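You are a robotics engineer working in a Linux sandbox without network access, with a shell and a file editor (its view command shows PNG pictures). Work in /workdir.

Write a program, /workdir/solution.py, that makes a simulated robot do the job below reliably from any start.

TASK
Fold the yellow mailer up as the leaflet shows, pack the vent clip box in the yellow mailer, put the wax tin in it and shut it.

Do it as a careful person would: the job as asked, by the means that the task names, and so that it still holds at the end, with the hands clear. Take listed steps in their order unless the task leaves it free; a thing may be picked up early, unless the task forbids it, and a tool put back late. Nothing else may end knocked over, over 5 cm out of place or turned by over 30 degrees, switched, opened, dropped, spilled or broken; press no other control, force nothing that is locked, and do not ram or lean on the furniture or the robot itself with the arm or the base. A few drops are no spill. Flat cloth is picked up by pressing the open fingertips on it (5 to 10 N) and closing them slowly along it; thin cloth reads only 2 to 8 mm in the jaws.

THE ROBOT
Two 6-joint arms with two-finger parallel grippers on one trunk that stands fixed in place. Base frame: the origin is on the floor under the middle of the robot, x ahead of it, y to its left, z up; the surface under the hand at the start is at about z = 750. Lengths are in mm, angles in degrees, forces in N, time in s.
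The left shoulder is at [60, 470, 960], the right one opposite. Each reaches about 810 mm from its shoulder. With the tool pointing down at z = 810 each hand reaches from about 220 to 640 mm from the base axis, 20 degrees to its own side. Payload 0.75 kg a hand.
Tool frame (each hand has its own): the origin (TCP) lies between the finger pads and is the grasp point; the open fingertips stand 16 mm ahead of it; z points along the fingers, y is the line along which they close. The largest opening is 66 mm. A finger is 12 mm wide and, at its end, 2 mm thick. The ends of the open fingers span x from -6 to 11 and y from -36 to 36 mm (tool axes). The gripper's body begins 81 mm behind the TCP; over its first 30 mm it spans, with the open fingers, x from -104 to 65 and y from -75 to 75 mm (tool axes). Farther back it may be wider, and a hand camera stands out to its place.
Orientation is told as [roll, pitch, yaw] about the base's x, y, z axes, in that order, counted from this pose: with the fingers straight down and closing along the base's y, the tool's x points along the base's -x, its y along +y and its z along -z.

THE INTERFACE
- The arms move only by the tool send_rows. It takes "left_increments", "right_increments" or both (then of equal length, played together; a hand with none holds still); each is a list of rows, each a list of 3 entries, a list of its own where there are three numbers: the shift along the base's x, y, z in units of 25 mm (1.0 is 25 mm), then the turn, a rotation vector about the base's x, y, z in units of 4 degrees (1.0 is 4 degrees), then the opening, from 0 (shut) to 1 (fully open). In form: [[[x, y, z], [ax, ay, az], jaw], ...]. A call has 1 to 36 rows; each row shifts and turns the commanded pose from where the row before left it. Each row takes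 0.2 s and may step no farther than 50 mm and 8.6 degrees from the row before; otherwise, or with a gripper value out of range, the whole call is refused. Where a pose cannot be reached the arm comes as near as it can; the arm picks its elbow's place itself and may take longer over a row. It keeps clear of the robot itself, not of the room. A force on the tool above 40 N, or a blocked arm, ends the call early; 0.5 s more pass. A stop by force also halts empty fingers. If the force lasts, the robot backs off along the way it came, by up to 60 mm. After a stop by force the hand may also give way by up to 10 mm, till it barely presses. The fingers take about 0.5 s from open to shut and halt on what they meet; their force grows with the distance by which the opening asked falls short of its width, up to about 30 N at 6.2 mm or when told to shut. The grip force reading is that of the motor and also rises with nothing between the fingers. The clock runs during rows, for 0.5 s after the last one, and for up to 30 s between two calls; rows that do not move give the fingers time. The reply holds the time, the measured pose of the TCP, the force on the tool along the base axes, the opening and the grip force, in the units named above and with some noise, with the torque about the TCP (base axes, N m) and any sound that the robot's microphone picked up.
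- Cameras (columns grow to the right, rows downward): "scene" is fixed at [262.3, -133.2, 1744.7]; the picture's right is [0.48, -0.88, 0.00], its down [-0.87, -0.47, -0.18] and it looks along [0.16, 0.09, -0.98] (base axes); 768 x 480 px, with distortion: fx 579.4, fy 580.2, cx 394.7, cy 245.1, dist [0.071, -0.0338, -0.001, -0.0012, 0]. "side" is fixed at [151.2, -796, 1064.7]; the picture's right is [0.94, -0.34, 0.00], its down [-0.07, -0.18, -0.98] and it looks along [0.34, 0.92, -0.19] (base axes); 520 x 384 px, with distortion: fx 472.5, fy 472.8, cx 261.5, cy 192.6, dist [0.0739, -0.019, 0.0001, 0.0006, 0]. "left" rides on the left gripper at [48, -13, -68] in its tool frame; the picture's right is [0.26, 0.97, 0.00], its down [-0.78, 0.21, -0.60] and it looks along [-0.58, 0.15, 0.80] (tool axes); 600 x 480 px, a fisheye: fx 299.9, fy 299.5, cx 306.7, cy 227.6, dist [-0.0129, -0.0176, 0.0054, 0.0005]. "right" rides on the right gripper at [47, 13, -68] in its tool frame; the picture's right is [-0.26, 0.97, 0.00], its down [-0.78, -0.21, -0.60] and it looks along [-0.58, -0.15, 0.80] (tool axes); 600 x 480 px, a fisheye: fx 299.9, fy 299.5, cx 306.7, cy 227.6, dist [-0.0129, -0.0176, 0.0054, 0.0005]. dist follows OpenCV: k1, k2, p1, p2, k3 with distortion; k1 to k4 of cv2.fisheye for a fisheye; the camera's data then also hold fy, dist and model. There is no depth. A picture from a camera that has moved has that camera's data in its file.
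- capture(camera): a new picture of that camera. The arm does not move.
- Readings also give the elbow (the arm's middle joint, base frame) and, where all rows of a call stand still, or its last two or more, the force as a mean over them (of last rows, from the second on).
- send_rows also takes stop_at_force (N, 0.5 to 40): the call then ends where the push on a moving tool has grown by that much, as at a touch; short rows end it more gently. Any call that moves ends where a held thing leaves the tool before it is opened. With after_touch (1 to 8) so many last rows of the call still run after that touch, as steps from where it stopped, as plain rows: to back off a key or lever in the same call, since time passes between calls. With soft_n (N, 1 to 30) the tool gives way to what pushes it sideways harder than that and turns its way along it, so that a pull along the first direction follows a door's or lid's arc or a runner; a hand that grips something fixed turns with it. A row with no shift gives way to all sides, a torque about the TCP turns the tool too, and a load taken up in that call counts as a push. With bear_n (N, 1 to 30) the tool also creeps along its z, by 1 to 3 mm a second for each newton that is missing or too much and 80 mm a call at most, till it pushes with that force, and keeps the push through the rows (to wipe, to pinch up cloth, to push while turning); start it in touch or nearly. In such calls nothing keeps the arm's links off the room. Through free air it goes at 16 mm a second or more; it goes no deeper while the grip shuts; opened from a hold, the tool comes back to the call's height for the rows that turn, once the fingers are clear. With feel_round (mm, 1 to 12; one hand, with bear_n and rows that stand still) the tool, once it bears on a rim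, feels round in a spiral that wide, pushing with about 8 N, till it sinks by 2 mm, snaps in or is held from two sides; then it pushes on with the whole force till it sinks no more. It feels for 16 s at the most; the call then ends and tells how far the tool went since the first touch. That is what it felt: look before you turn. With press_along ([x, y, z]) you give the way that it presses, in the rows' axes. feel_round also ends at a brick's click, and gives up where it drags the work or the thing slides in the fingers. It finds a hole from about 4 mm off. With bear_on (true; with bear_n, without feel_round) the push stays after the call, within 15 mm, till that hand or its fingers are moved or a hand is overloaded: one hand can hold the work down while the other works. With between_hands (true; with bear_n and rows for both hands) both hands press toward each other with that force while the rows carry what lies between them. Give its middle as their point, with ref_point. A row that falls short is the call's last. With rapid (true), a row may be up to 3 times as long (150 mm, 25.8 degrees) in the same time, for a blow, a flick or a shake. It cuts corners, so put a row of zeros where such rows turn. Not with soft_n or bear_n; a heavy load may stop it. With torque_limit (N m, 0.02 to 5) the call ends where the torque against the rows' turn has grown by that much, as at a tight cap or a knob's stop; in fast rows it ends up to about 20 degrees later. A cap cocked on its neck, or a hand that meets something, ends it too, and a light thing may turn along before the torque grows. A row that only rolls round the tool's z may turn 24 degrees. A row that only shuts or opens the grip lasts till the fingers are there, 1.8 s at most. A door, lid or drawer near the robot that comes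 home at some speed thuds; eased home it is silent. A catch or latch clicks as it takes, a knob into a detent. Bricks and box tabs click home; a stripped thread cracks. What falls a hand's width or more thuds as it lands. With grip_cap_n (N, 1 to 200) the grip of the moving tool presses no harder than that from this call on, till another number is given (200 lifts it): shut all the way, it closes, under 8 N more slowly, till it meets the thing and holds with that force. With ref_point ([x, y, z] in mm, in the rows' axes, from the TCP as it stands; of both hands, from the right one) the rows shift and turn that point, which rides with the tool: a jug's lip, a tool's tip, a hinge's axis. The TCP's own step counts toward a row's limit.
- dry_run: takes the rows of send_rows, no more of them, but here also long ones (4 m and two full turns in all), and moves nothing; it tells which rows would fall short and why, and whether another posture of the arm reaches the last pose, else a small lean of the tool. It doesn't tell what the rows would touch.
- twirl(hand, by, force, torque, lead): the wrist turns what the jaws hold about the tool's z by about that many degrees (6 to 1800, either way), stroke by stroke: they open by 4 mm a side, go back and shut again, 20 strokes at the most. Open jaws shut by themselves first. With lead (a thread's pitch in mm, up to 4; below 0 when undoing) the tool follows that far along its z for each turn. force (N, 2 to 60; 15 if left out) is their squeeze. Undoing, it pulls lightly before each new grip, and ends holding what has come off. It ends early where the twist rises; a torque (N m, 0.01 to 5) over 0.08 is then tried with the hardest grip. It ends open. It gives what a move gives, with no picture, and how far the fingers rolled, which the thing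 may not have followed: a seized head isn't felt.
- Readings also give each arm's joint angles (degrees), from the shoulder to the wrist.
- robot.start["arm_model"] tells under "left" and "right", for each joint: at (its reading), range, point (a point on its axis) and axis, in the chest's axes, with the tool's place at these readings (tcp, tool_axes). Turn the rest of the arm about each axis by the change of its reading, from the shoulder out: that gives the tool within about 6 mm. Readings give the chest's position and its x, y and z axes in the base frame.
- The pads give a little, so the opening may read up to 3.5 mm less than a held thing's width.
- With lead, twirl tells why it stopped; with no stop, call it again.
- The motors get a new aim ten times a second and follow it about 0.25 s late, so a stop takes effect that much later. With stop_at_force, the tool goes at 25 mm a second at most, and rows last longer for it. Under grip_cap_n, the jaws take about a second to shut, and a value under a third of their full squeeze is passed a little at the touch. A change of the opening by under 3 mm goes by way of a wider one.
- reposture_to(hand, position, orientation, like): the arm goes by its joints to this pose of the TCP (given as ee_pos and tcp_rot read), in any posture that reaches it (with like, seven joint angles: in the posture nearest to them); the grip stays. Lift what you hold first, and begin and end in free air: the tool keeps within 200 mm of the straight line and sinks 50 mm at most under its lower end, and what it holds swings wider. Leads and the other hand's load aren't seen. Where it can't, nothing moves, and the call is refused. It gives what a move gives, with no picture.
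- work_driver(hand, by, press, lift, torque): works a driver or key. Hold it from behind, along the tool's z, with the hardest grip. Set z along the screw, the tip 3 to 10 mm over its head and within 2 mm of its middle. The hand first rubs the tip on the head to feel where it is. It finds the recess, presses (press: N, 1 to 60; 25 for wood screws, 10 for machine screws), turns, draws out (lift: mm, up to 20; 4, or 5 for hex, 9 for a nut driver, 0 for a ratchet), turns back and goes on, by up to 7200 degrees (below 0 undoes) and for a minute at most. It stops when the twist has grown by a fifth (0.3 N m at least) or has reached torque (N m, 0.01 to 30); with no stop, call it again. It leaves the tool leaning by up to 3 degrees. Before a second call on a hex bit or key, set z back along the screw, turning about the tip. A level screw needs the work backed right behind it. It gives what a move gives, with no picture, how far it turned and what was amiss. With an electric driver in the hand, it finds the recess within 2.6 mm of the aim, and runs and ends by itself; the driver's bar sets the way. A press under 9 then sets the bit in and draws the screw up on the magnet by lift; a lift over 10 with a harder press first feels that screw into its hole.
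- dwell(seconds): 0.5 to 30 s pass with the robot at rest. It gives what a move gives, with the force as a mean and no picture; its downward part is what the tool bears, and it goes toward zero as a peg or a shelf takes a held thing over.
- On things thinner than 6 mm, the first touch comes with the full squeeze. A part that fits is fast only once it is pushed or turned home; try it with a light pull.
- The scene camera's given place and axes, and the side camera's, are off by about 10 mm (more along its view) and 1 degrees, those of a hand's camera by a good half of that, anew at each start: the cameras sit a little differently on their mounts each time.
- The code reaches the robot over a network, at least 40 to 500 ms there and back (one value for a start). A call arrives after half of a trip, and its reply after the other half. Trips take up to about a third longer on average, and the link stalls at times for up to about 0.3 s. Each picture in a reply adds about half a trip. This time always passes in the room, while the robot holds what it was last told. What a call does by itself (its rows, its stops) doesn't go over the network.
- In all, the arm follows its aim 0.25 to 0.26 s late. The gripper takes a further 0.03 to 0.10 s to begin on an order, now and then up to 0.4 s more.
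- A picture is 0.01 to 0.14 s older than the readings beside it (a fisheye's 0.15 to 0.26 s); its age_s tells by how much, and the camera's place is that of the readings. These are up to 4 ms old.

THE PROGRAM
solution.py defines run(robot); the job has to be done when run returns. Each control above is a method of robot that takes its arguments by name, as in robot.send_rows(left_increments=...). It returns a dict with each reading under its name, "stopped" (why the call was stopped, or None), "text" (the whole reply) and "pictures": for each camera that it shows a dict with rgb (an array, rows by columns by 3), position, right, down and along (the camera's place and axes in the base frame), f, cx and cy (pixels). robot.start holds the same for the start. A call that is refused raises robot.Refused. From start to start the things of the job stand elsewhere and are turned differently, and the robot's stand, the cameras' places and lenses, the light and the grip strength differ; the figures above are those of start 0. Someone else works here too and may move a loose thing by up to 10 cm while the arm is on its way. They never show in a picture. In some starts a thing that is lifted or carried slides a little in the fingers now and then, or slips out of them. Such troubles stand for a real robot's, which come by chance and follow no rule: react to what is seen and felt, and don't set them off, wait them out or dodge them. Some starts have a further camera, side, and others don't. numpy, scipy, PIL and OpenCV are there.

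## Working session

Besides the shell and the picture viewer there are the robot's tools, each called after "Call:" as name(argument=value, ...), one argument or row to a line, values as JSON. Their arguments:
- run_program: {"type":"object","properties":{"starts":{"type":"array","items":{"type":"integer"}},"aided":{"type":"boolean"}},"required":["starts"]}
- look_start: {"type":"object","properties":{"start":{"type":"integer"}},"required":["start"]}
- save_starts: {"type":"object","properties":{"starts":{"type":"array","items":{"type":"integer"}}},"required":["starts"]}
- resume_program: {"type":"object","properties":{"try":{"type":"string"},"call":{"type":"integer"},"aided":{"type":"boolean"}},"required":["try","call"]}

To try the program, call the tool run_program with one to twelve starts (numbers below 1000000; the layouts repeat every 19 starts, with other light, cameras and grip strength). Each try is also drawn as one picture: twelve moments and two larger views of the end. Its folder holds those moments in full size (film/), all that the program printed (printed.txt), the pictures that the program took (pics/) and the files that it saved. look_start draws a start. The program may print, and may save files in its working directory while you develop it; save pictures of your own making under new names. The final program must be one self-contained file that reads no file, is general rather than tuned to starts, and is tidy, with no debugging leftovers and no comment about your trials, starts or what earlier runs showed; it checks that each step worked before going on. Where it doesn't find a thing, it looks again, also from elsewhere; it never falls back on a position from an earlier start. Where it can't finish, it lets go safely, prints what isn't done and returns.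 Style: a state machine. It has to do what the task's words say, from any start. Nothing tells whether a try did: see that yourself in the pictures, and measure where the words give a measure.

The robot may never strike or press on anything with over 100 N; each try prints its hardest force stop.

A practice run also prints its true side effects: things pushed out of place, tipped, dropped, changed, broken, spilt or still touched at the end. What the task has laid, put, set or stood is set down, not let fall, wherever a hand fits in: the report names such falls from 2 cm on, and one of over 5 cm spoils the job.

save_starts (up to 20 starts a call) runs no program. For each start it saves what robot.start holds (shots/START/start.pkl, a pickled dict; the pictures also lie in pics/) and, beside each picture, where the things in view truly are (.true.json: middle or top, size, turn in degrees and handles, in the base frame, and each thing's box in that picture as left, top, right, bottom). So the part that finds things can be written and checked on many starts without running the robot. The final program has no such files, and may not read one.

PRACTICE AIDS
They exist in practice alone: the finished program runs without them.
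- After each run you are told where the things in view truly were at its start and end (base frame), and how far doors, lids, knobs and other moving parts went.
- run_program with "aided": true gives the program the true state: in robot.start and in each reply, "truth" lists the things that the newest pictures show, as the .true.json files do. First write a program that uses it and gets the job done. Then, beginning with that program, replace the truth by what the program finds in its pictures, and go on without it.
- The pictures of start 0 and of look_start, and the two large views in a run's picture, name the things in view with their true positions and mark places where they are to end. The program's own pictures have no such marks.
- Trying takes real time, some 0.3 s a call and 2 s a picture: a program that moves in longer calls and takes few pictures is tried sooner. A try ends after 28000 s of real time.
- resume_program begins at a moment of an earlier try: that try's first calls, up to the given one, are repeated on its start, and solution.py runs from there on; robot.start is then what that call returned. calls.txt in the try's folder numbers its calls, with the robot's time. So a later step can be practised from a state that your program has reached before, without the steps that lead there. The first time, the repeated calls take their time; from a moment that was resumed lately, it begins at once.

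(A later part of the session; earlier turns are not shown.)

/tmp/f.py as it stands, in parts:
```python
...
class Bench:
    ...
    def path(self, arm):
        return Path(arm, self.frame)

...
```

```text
truly, at the end (base frame, mm): yellow mailer middle [364.0, -5.0, 751.0], turned -89.0 degrees; vent clip box middle [368.0, 36.0, 761.0], turned 2.0 degrees; yellow mailer inside top [368.0, -4.0, 753.0], turned -89.0 degrees; wax tin middle [369.0, -35.0, 761.0], turned -147.0 degrees; pivot cap middle [315.0, 315.0, 756.0], turned -90.0 degrees; spoiler middle [315.0, 400.0, 758.0], turned -90.0 degrees; pivot cap middle [380.0, 415.0, 756.0], turned -90.0 degrees; yellow mailer right wall top middle [365.0, -95.0, 811.0], turned to 80.1 degrees (shut 90.0, open 0.0); orange cloth middle [497.0, 340.0, 757.0]; yellow mailer left wall top middle [363.0, 86.0, 811.0], turned to 78.4 degrees (shut 90.0, open 0.0); yellow mailer right front ear middle [338.0, -95.0, 780.0], turned to 89.4 degrees (shut 90.0, open 0.0); green cloth middle [308.0, -566.0, 769.0]; yellow mailer right outer wall middle [365.0, -98.0, 781.0], turned to 89.6 degrees (shut 90.0, open 0.0); yellow mailer right inner wall middle [365.0, -91.0, 783.0], turned to 99.1 degrees (shut 90.0, open 0.0); yellow mailer right lid wing middle [369.0, -84.0, 787.0], turned to 95.7 degrees (shut 90.0, open 0.0); yellow mailer right back ear middle [392.0, -94.0, 780.0], turned to 89.4 degrees (shut 90.0, open 0.0)
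truly, parts that move: yellow mailer right inner wall turns from 90 (shut) to 0 (open) degrees: -0 at the start, -0 to 107.3 on the way, 99.1 at the end; yellow mailer right wall top turns from 90 (shut) to 0 (open) degrees: -0 at the start, -1 to 84.4 on the way, 80.1 at the end; yellow mailer right outer wall turns from 90 (shut) to 0 (open) degrees: -0 at the start, -0 to 90.6 on the way, 89.6 at the end; yellow mailer right back ear turns from 90 (shut) to 0 (open) degrees: 0 at the start, -4.8 to 146.9 on the way, 89.4 at the end; yellow mailer right front ear turns from 90 (shut) to 0 (open) degrees: -0 at the start, -17.1 to 148 on the way, 89.4 at the end; yellow mailer right lid wing turns from 90 (shut) to 0 (open) degrees: 0 at the start, 0 to 162.5 on the way, 95.7 at the end; yellow mailer left inner wall turns from 90 (shut) to 0 (open) degrees: -0 at the start, -0 to 103.5 on the way, 100.8 at the end; yellow mailer left wall top turns from 90 (shut) to 0 (open) degrees: -0 at the start, -1.3 to 90.3 on the way, 78.4 at the end
The mailer is folded, packed and shut.

start 240: the program ran to its end; ended at 912 s after 354 calls; force stops 0; side effects: none; picture: runs/073_start240/film.png
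truly, at the start (base frame, mm): yellow mailer middle [370.0, 75.0, 751.0], turned -84.0 degrees; vent clip box middle [506.0, 272.0, 758.0], turned -175.0 degrees; yellow mailer inside top [374.0, 75.0, 753.0], turned -84.0 degrees; wax tin middle [426.0, -203.0, 758.0], turned -65.0 degrees; yellow mailer left front ear middle [284.0, 177.0, 751.0], turned to -0.0 degrees (shut 90.0, open 0.0); yellow mailer left outer wall middle [357.0, 197.0, 751.0], turned to -0.0 degrees (shut 90.0, open 0.0); yellow mailer right wall top middle [386.0, -80.0, 751.0], turned to -0.0 degrees (shut 90.0, open 0.0); yellow mailer right inner wall middle [389.0, -112.0, 751.0], turned to -0.0 degrees (shut 90.0, open 0.0); yellow mailer right outer wall middle [382.0, -47.0, 751.0], turned to -0.0 degrees (shut 90.0, open 0.0); yellow mailer right front ear middle [307.0, -42.0, 751.0], turned to -0.0 degrees (shut 90.0, open 0.0); yellow mailer left wall top middle [354.0, 230.0, 751.0], turned to -0.0 degrees (shut 90.0, open 0.0); yellow mailer front wall middle [294.0, 67.0, 751.0], turned to 0.0 degrees (shut 90.0, open 0.0); yellow mailer left inner wall middle [350.0, 262.0, 751.0], turned to -0.0 degrees (shut 90.0, open 0.0); yellow mailer left back ear middle [432.0, 192.0, 751.0], turned to 0.0 degrees (shut 90.0, open 0.0); yellow mailer right back ear middle [455.0, -27.0, 751.0], turned to 0.0 degrees (shut 90.0, open 0.0); yellow mailer back wall middle [445.0, 83.0, 751.0], turned to -0.0 degrees (shut 90.0, open 0.0)
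truly, at the end (base frame, mm): yellow mailer middle [366.0, 24.0, 751.0], turned -91.0 degrees; vent clip box middle [371.0, 66.0, 761.0], turned 170.0 degrees; yellow mailer inside top [370.0, 24.0, 753.0], turned -91.0 degrees; wax tin middle [369.0, -2.0, 761.0], turned -77.0 degrees; pivot cap middle [315.0, 415.0, 756.0], turned -90.0 degrees; green cloth middle [308.0, -466.0, 769.0]; yellow mailer left wall top middle [367.0, 115.0, 811.0], turned to 82.2 degrees (shut 90.0, open 0.0); spoiler middle [315.0, 500.0, 758.0], turned -90.0 degrees; yellow mailer left front ear middle [341.0, 115.0, 780.0], turned to 89.4 degrees (shut 90.0, open 0.0); yellow mailer left outer wall middle [367.0, 118.0, 781.0], turned to 89.6 degrees (shut 90.0, open 0.0); pivot cap middle [380.0, 515.0, 756.0], turned -90.0 degrees; yellow mailer left inner wall middle [367.0, 111.0, 783.0], turned to 97.1 degrees (shut 90.0, open 0.0); yellow mailer left lid wing middle [372.0, 105.0, 787.0], turned to 94.6 degrees (shut 90.0, open 0.0); pink cloth middle [461.0, -488.0, 764.0]; yellow mailer left back ear middle [395.0, 114.0, 780.0], turned to 89.4 degrees (shut 90.0, open 0.0); orange cloth middle [497.0, 440.0, 757.0]
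truly, parts that move: yellow mailer left front ear turns from 90 (shut) to 0 (open) degrees: -0 at the start, -16.9 to 152.7 on the way, 89.4 at the end; yellow mailer left outer wall turns from 90 (shut) to 0 (open) degrees: -0 at the start, -0.1 to 90.6 on the way, 89.6 at the end; yellow mailer right wall top turns from 90 (shut) to 0 (open) degrees: -0 at the start, -0.8 to 84.2 on the way, 79.7 at the end; yellow mailer right inner wall turns from 90 (shut) to 0 (open) degrees: -0 at the start, -0 to 109 on the way, 99.5 at the end; yellow mailer right outer wall turns from 90 (shut) to 0 (open) degrees: -0 at the start, -0 to 90.5 on the way, 89.6 at the end; yellow mailer right front ear turns from 90 (shut) to 0 (open) degrees: -0 at the start, -16.9 to 146 on the way, 89.4 at the end; yellow mailer left wall top turns from 90 (shut) to 0 (open) degrees: -0 at the start, -1.2 to 98.5 on the way, 82.2 at the end; yellow mailer front wall turns from 90 (shut) to 0 (open) degrees: 0 at the start, 0 to 144.2 on the way, 89.3 at the end
The mailer is folded, packed and shut.

start 241: the program ran to its end; ended at 855 s after 338 calls; force stops 0; side effects: none; picture: runs/073_start241/film.png
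truly, at the start (base frame, mm): yellow mailer middle [400.0, 25.0, 751.0], turned -91.0 degrees; vent clip box middle [561.0, 213.0, 758.0], turned -38.0 degrees; yellow mailer inside top [404.0, 25.0, 753.0], turned -91.0 degrees; wax tin middle [479.0, -226.0, 758.0], turned 122.0 degrees; yellow mailer left inner wall middle [404.0, 213.0, 751.0], turned to -0.0 degrees (shut 90.0, open 0.0); yellow mailer left wall top middle [403.0, 181.0, 751.0], turned to -0.0 degrees (shut 90.0, open 0.0); yellow mailer left outer wall middle [402.0, 148.0, 751.0], turned to -0.0 degrees (shut 90.0, open 0.0); yellow mailer left front ear middle [328.0, 137.0, 751.0], turned to -0.0 degrees (shut 90.0, open 0.0); yellow mailer left back ear middle [476.0, 133.0, 751.0], turned to 0.0 degrees (shut 90.0, open 0.0); yellow mailer right front ear middle [323.0, -83.0, 751.0], turned to -0.0 degrees (shut 90.0, open 0.0); yellow mailer front wall middle [324.0, 27.0, 751.0], turned to 0.0 degrees (shut 90.0, open 0.0); yellow mailer right outer wall middle [397.0, -98.0, 751.0], turned to -0.0 degrees (shut 90.0, open 0.0); yellow mailer right wall top middle [396.0, -131.0, 751.0], turned to -0.0 degrees (shut 90.0, open 0.0); yellow mailer left lid wing middle [552.0, 125.0, 751.0], turned to 0.0 degrees (shut 90.0, open 0.0); yellow mailer right inner wall middle [395.0, -163.0, 751.0], turned to -0.0 degrees (shut 90.0, open 0.0); yellow mailer back wall middle [476.0, 23.0, 751.0], turned to -0.0 degrees (shut 90.0, open 0.0)
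truly, at the end (base frame, mm): yellow mailer middle [362.0, 25.0, 752.0], turned -90.0 degrees; vent clip box middle [370.0, 62.0, 761.0], turned 0.0 degrees; yellow mailer inside top [366.0, 25.0, 753.0], turned -90.0 degrees; wax tin middle [367.0, -2.0, 761.0], turned 111.0 degrees; pivot cap middle [315.0, 415.0, 756.0], turned -90.0 degrees; green cloth middle [308.0, -466.0, 769.0]; spoiler middle [315.0, 500.0, 758.0], turned -90.0 degrees; yellow mailer left wall top middle [362.0, 115.0, 810.0], turned to 95.0 degrees (shut 90.0, open 0.0); pivot cap middle [380.0, 515.0, 756.0], turned -90.0 degrees; yellow mailer left front ear middle [335.0, 115.0, 780.0], turned to 89.4 degrees (shut 90.0, open 0.0); yellow mailer left outer wall middle [362.0, 118.0, 781.0], turned to 89.5 degrees (shut 90.0, open 0.0); yellow mailer left inner wall middle [362.0, 112.0, 781.0], turned to 84.6 degrees (shut 90.0, open 0.0); yellow mailer left lid wing middle [366.0, 105.0, 787.0], turned to 96.0 degrees (shut 90.0, open 0.0); yellow mailer left back ear middle [389.0, 115.0, 780.0], turned to 89.4 degrees (shut 90.0, open 0.0); pink cloth middle [461.0, -488.0, 764.0]; yellow mailer right wall top middle [362.0, -65.0, 811.0], turned to 79.3 degrees (shut 90.0, open 0.0)
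truly, parts that move: yellow mailer left inner wall turns from 90 (shut) to 0 (open) degrees: -0 at the start, -0 to 106.4 on the way, 84.6 at the end; yellow mailer left wall top turns from 90 (shut) to 0 (open) degrees: -0 at the start, -1.3 to 97.4 on the way, 95 at the end; yellow mailer left outer wall turns from 90 (shut) to 0 (open) degrees: -0 at the start, -0.1 to 90.6 on the way, 89.5 at the end; yellow mailer left front ear turns from 90 (shut) to 0 (open) degrees: -0 at the start, -13 to 151.7 on the way, 89.4 at the end; yellow mailer left back ear turns from 90 (shut) to 0 (open) degrees: 0 at the start, -5.4 to 144.9 on the way, 89.4 at the end; yellow mailer right front ear turns from 90 (shut) to 0 (open) degrees: -0 at the start, -13 to 147 on the way, 89.4 at the end; yellow mailer front wall turns from 90 (shut) to 0 (open) degrees: 0 at the start, 0 to 142.7 on the way, 89.2 at the end; yellow mailer right outer wall turns from 90 (shut) to 0 (open) degrees: -0 at the start, -0 to 90.5 on the way, 89.6 at the end
The mailer is folded, packed and shut.

start 242: the program ran to its end; ended at 985 s after 399 calls; force stops 0; side effects: none; picture: runs/073_start242/film.png
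truly, at the start (base frame, mm): yellow mailer middle [370.0, 50.0, 751.0], turned -90.0 degrees; vent clip box middle [470.0, 282.0, 758.0], turned 16.0 degrees; yellow mailer inside top [374.0, 50.0, 753.0], turned -90.0 degrees; wax tin middle [354.0, -222.0, 758.0], turned -72.0 degrees; yellow mailer right outer wall middle [370.0, -73.0, 751.0], turned to -0.0 degrees (shut 90.0, open 0.0); yellow mailer right wall top middle [370.0, -106.0, 751.0], turned to -0.0 degrees (shut 90.0, open 0.0); yellow mailer right front ear middle [296.0, -60.0, 751.0], turned to -0.0 degrees (shut 90.0, open 0.0); yellow mailer right inner wall middle [370.0, -138.0, 751.0], turned to -0.0 degrees (shut 90.0, open 0.0); yellow mailer right back ear middle [444.0, -60.0, 751.0], turned to 0.0 degrees (shut 90.0, open 0.0); yellow mailer front wall middle [294.0, 50.0, 751.0], turned to 0.0 degrees (shut 90.0, open 0.0); yellow mailer back wall middle [446.0, 50.0, 751.0], turned to -0.0 degrees (shut 90.0, open 0.0); yellow mailer right lid wing middle [520.0, -53.0, 751.0], turned to 0.0 degrees (shut 90.0, open 0.0); yellow mailer left front ear middle [296.0, 160.0, 751.0], turned to -0.0 degrees (shut 90.0, open 0.0); yellow mailer lid middle [521.0, 50.0, 751.0], turned to -0.0 degrees (shut 90.0, open 0.0); yellow mailer left outer wall middle [370.0, 173.0, 751.0], turned to -0.0 degrees (shut 90.0, open 0.0); yellow mailer left wall top middle [370.0, 206.0, 751.0], turned to -0.0 degrees (shut 90.0, open 0.0)
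truly, at the end (base frame, mm): yellow mailer middle [363.0, 27.0, 751.0], turned -92.0 degrees; vent clip box middle [367.0, 63.0, 761.0], turned -4.0 degrees; yellow mailer inside top [367.0, 27.0, 753.0], turned -92.0 degrees; wax tin middle [366.0, -3.0, 761.0], turned -49.0 degrees; pivot cap middle [315.0, 415.0, 756.0], turned -90.0 degrees; green cloth middle [308.0, -466.0, 769.0]; spoiler middle [315.0, 500.0, 758.0], turned -90.0 degrees; yellow mailer left wall top middle [366.0, 117.0, 811.0], turned to 78.6 degrees (shut 90.0, open 0.0); pivot cap middle [380.0, 515.0, 756.0], turned -90.0 degrees; yellow mailer left front ear middle [339.0, 118.0, 780.0], turned to 89.4 degrees (shut 90.0, open 0.0); yellow mailer left outer wall middle [366.0, 120.0, 781.0], turned to 89.6 degrees (shut 90.0, open 0.0); yellow mailer left inner wall middle [366.0, 113.0, 783.0], turned to 100.5 degrees (shut 90.0, open 0.0); yellow mailer left lid wing middle [370.0, 107.0, 787.0], turned to 94.3 degrees (shut 90.0, open 0.0); yellow mailer left back ear middle [393.0, 116.0, 780.0], turned to 89.4 degrees (shut 90.0, open 0.0); pink cloth middle [461.0, -488.0, 764.0]; orange cloth middle [497.0, 440.0, 757.0]
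truly, parts that move: yellow mailer right outer wall turns from 90 (shut) to 0 (open) degrees: -0 at the start, -0 to 90.8 on the way, 89.6 at the end; yellow mailer right wall top turns from 90 (shut) to 0 (open) degrees: -0 at the start, -0.9 to 83 on the way, 79.2 at the end; yellow mailer right front ear turns from 90 (shut) to 0 (open) degrees: -0 at the start, -15.8 to 146.1 on the way, 89.4 at the end; yellow mailer right inner wall turns from 90 (shut) to 0 (open) degrees: -0 at the start, -0 to 104.4 on the way, 100 at the end; yellow mailer right back ear turns from 90 (shut) to 0 (open) degrees: 0 at the start, -4.8 to 145 on the way, 89.4 at the end; yellow mailer front wall turns from 90 (shut) to 0 (open) degrees: 0 at the start, 0 to 143.8 on the way, 89.2 at the end; yellow mailer back wall turns from 90 (shut) to 0 (open) degrees: -0 at the start, -0 to 138 on the way, 91.3 at the end; yellow mailer right lid wing turns from 90 (shut) to 0 (open) degrees: 0 at the start, 0 to 165.5 on the way, 95.7 at the end
While making room: the wax tin is not in the fingers.
The mailer is folded, packed and shut.
```

```bash
cd /workdir && cat > ends.py <<'EOF'
import sys,glob,os,cv2,numpy as np
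T=[]
for r in sorted(glob.glob('runs/%s*'%sys.argv[1])):
    fs=sorted(glob.glob(r+'/pics/*_right.png'),key=lambda f:int(os.path.basename(f).split('_')[0]))
    im=cv2.resize(cv2.imread(fs[-1])[0:400,50:550],(300,240),interpolation=cv2.INTER_AREA); cv2.putText(im,r.split('start')[1],(4,18),0,.6,(0,0,255),2); T.append(im)
while len(T)%4: T.append(T[0]*0)
cv2.imwrite('v.png',np.vstack([np.hstack(T[i:i+4]) for i in range(0,len(T),4)]))
EOF
python3 ends.py 073; sed -n 85,135p runs/073_start237/calls.txt | awk '{printf "%s %s %s; ",$1,$2,substr($4,1,4)}'; sed -n '/def crease_back/,/def bend_front/p' prog/72_folds.py; ls runs/073_start237/film; ls runs/073_start237/pics | grep png | sed -n 20,60p | tr '\n' ' '
```

```text
85 187.7 send; 86 188.2 dry_; 87 196.1 send; 88 199.2 send; 89 205.2 send; 90 205.5 capt; 91 206.0 capt; 92 206.6 capt; 93 214.5 send; 94 215.7 send; 95 216.9 send; 96 218.3 send; 97 219.7 send; 98 223.6 send; 99 228.5 send; 100 231.0 send; 101 235.4 send; 102 235.8 capt; 103 236.4 capt; 104 236.9 capt; 105 244.9 send; 106 246.1 send; 107 247.8 send; 108 249.2 send; 109 257.4 send; 110 261.4 send; 111 264.5 send; 112 269.9 send; 113 272.4 send; 114 274.1 send; 115 275.5 send; 116 275.8 capt; 117 276.4 capt; 118 277.0 capt; 119 285.9 send; 120 292.3 send; 121 300.1 dwel; 122 304.0 send; 123 309.2 send; 124 309.5 capt; 125 310.1 capt; 126 310.7 capt; 127 318.2 send; 128 326.4 send; 129 328.4 send; 130 336.2 dwel; 131 341.3 send; 132 344.5 send; 133 344.8 capt; 134 345.4 capt; 135 345.9 capt;     def crease_back(self):
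        """Hold the back wall down and tip the floor up about their crease, then lay the floor down again."""
        body, left, right, path = self.body, self.left, self.right, self.path
        v, hold = -40, pressing(85, -35, 2, 38, 40)
        over = path(left)
        if self.holding.pop('left', None):
            over.by((0, 0, 25), push=NO_PUSH, speed=8)
        else:
            over.swing(lifted(hold, 70))
        down = path(right).swing(hooking((-106, v, 90), 14, 12), gap=FULL_GAP).by((2, 0, -72), speed=12)
        body.move(over.to(lifted(hold, 25), gap=20).to(lifted(hold, 10)), down, within=1.5)
        self.press(left, hold, 29)

        def tilting(angle):
            share = min(1, angle / 30)
            point = np.array((-86, v, 18)) * (1 - share) + share * np.array((-71, v, 33))
            point = apply(about((HALF_DEPTH, 0, 0), Y, angle), point)
            return hooking(point, min(22 + angle, 30 - angle / 4), 12 + angle / 8)

        def riding(angle):
            return moved((76 - 76 * cos(angle), 0, 76 * sin(angle)), ON_FLAP)

        lift = path(right)
        for angle in range(0, 76, 5):
            lift.to(tilting(angle), push=np.array((sin(angle + 20), 0, cos(angle + 20))) * (1 + angle / 40), speed=8)
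        self.expect({'back': 39})
        body.send(lift.wait(20))
        self.see('tilted', a=right, y=33)
        body.send(path(right).through(map(tilting, (65, 55, 45)), push=NO_PUSH, speed=10).by((-15, 0, 45)))
        del self.holding['left']
        over = path(left).by((0, 0, 30), push=NO_PUSH, speed=6).by((30, -60, 60))
        body.move(path(right).to(hooking((-60, -130, 180), 15, 15)).swing(REST),
                  over.to(lifted(riding(42), 60), gap=62).to(riding(52)))
        body.send(path(left).through(map(riding, np.linspace(47, 5, 8)), speed=8))
        self.press(left, ON_FLAP, 29)

    def hold_flap(self, arm, force):
        """Hold the mailer down by the flat side flap on this hand's side."""
        if arm.hand not in self.holding:
            self.body.move(self.path(arm).swing(moved((0, -30, 60), ON_FLAP), gap=62).to(lifted(ON_FLAP, 12)))
            self.press(arm, ON_FLAP, force)

    def bend_front(self, limit):
00_0s.png
01_66s.png
02_135s.png
03_196s.png
04_292s.png
05_459s.png
06_513s.png
07_649s.png
08_720s.png
09_823s.png
10_988s.png
11_1002s.png
041_left.png 056_scene.png 057_scene.png 059_scene.png 060_left.png 061_right.png 074_scene.png 075_left.png 076_right.png 078_scene.png 079_left.png 080_right.png 093_scene.png 094_left.png 095_right.png 108_scene.png 109_left.png 110_right.png 122_scene.png 123_left.png 124_right.png 138_scene.png 139_left.png 140_right.png 148_scene.png 149_left.png 150_right.png 159_scene.png 160_left.png 161_right.png 168_scene.png 169_left.png 170_right.png 177_scene.png 178_left.png 179_right.png 191_scene.png 192_left.png 193_right.png 200_scene.png 201_left.png 
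```

View /workdir/v.png

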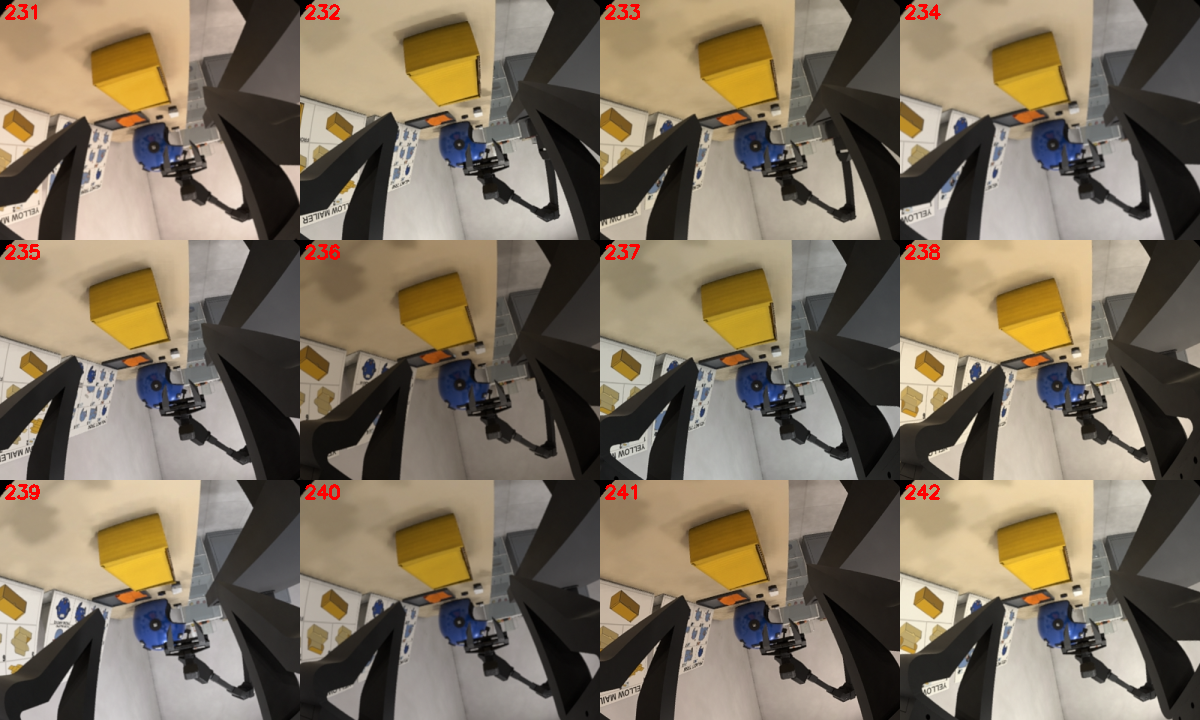

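```bash
cd /workdir && sed -n '/    def press(/,/    def hook_front/p' prog/72_folds.py | head -90; grep -h "^   press" runs/072*/log.txt runs/066*/log.txt runs/064*/log.txt | awk '{print}' | sed 's/.*F\[\(.*\)\] w.*/\1/' | awk '{f=sqrt($1*$1+$2*$2+$3*$3); printf "%.0f\n", f}' | sort -n | uniq -c | tr '\n' ';'; grep -h "^   press" runs/072*/log.txt | head -20
```

```text
    def press(self, arm, local, force):
        """Hold the card down with the fingertips, so that the force reads about this much."""
        self.holding[arm.hand] = 'press'
        self.body.send(self.path(arm).to(local, push=(0, 0, 16 - force), speed=5).wait(2))
        more = np.clip(force - arm.force[2], -8, 12)
        self.body.send(self.path(arm).to(push=(0, 0, 16 - force - more), rows=2).wait(1))
        self.note('press', more, arm.force[2])

    def pinch(self, arm, how):
        """Shut the fingers on the card that stands between them."""
        self.holding[arm.hand] = how
        self.body.send(self.path(arm).to(gap=0, rows=3).wait(2))
        if arm.width < 1.0:
            raise Trouble('the fingers missed the %s' % how)

    def let_go(self, *arms, place=REST):
        """End the hands' holds on the mailer, and take them to rest."""
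        paths = []
        for arm in arms:
            how, path = self.holding.pop(arm.hand, None), self.path(arm)
            if how:
                path.to(path.reached, push=NO_PUSH, rows=2)
            if how == 'press':
                path.by((0, 0, 15), speed=8).by((-10, -25, 60))
            elif how == 'wall':
                path.by((0, -12, 0), speed=6).by((0, -40, 30))
            elif how == 'side':
                path.to(gap=30, rows=2).to(astride(50, -89, 6), speed=12).to(ABOVE_SIDE, speed=12).by((-20, -70, 30))
            elif how == 'loose side':
                path.to(astride(26, out=4), gap=12, rows=2).to(astride(17, -79, 3), gap=40, rows=8)
                for stage in ROLL[:-3:-1]:
                    path.to(rolling(*stage), gap=stage[-1], speed=5)
                path.through([cupping(outer) for outer in (90, 75, 60, 50)], gap=56, speed=7).by((0, -50, 20))
            elif how:
                path.to(gap=30, rows=2).to(backed(path.here, 100 if how == 'lid' else 60), speed=15).by((-10, -90, 10))
            paths += [path] if how else []
        if paths:
            self.body.move(*paths)
        self.rest(*arms, place=place)

    def back_off(self, arm):
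        """Draw a hand that may be touching the card back along its fingers, and then out to its side."""
        path = self.path(arm)
        balls = hand_balls(arm, arm.width)
        if (card_distance(apply(inverse(self.frame) @ arm.tool, balls[:, :3]), self.angles) - balls[:, 3]).min() < 45:
            draw = -70 * path.here[:3, 2]
            if arm.tool[0, 3] < self.table.edge + 50:
                draw[0] = max(draw[0], 0)
            self.body.move(path.by(draw, speed=8).by((0, -70, 20), speed=15))

    def drag_blank(self):
        """Slide the blank under both hands to its working place."""
        body, hold = self.body, pressing(30, -110, 2, 31, 0)
        body.move(*(self.path(arm).swing(lifted(hold, 70), gap=FULL_GAP) for arm in self.arms))
        self.look()
        body.move(*(self.path(arm).to(lifted(hold, 70)).to(lifted(hold, 13)) for arm in self.arms), within=1.5)
        self.holding = dict.fromkeys(HANDS, 'press')
        body.send(*(self.path(arm).to(hold, push=(0, 0, -7), speed=4).wait(1) for arm in self.arms))
        way = [between(self.frame, self.home, t) @ inverse(self.frame) for t in np.linspace(0, 1, 7)[1:]]
        shifts = [(way[-1] @ arm.tool - arm.tool)[:3, 3] for arm in self.arms]
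        goals = [arm.tool[:3, 3] + shift * (1 + min(0.45, 6 / np.linalg.norm(shift)))
                 for arm, shift in zip(self.arms, shifts)]
        body.send(*(Path(arm).through([step @ arm.aim for step in way], speed=9).wait(1) for arm in self.arms))
        for _ in range(3):
            misses = [(goal - arm.tool[:3, 3]) * (1, 1, 0) for arm, goal in zip(self.arms, goals)]
            if np.abs(misses).max() > 1.2:
                body.send(*(Path(arm).by(0.8 * miss, speed=3).wait(1) for arm, miss in zip(self.arms, misses)))
        self.see('dragged', a=self.left)
        self.frame = self.home
        self.let_go(*self.arms)

    def hook_front(self, depth):
      2 20;      4 21;      9 22;     16 23;      9 24;      5 25;      8 26;      8 27;      7 28;      7 29;      5 30;      3 31;      4 32;      3 33;      1 34;      1 35;   press 8.3 28.0
   press 6.199999999999999 31.1
   press 6.300000000000001 27.8
   press 4.899999999999999 22.1
   press 9.9 20.9
   press 7.300000000000001 26.5
   press 5.300000000000001 29.5
   press 5.5 27.2
   press 7.300000000000001 24.2
   press 10.2 21.1
```

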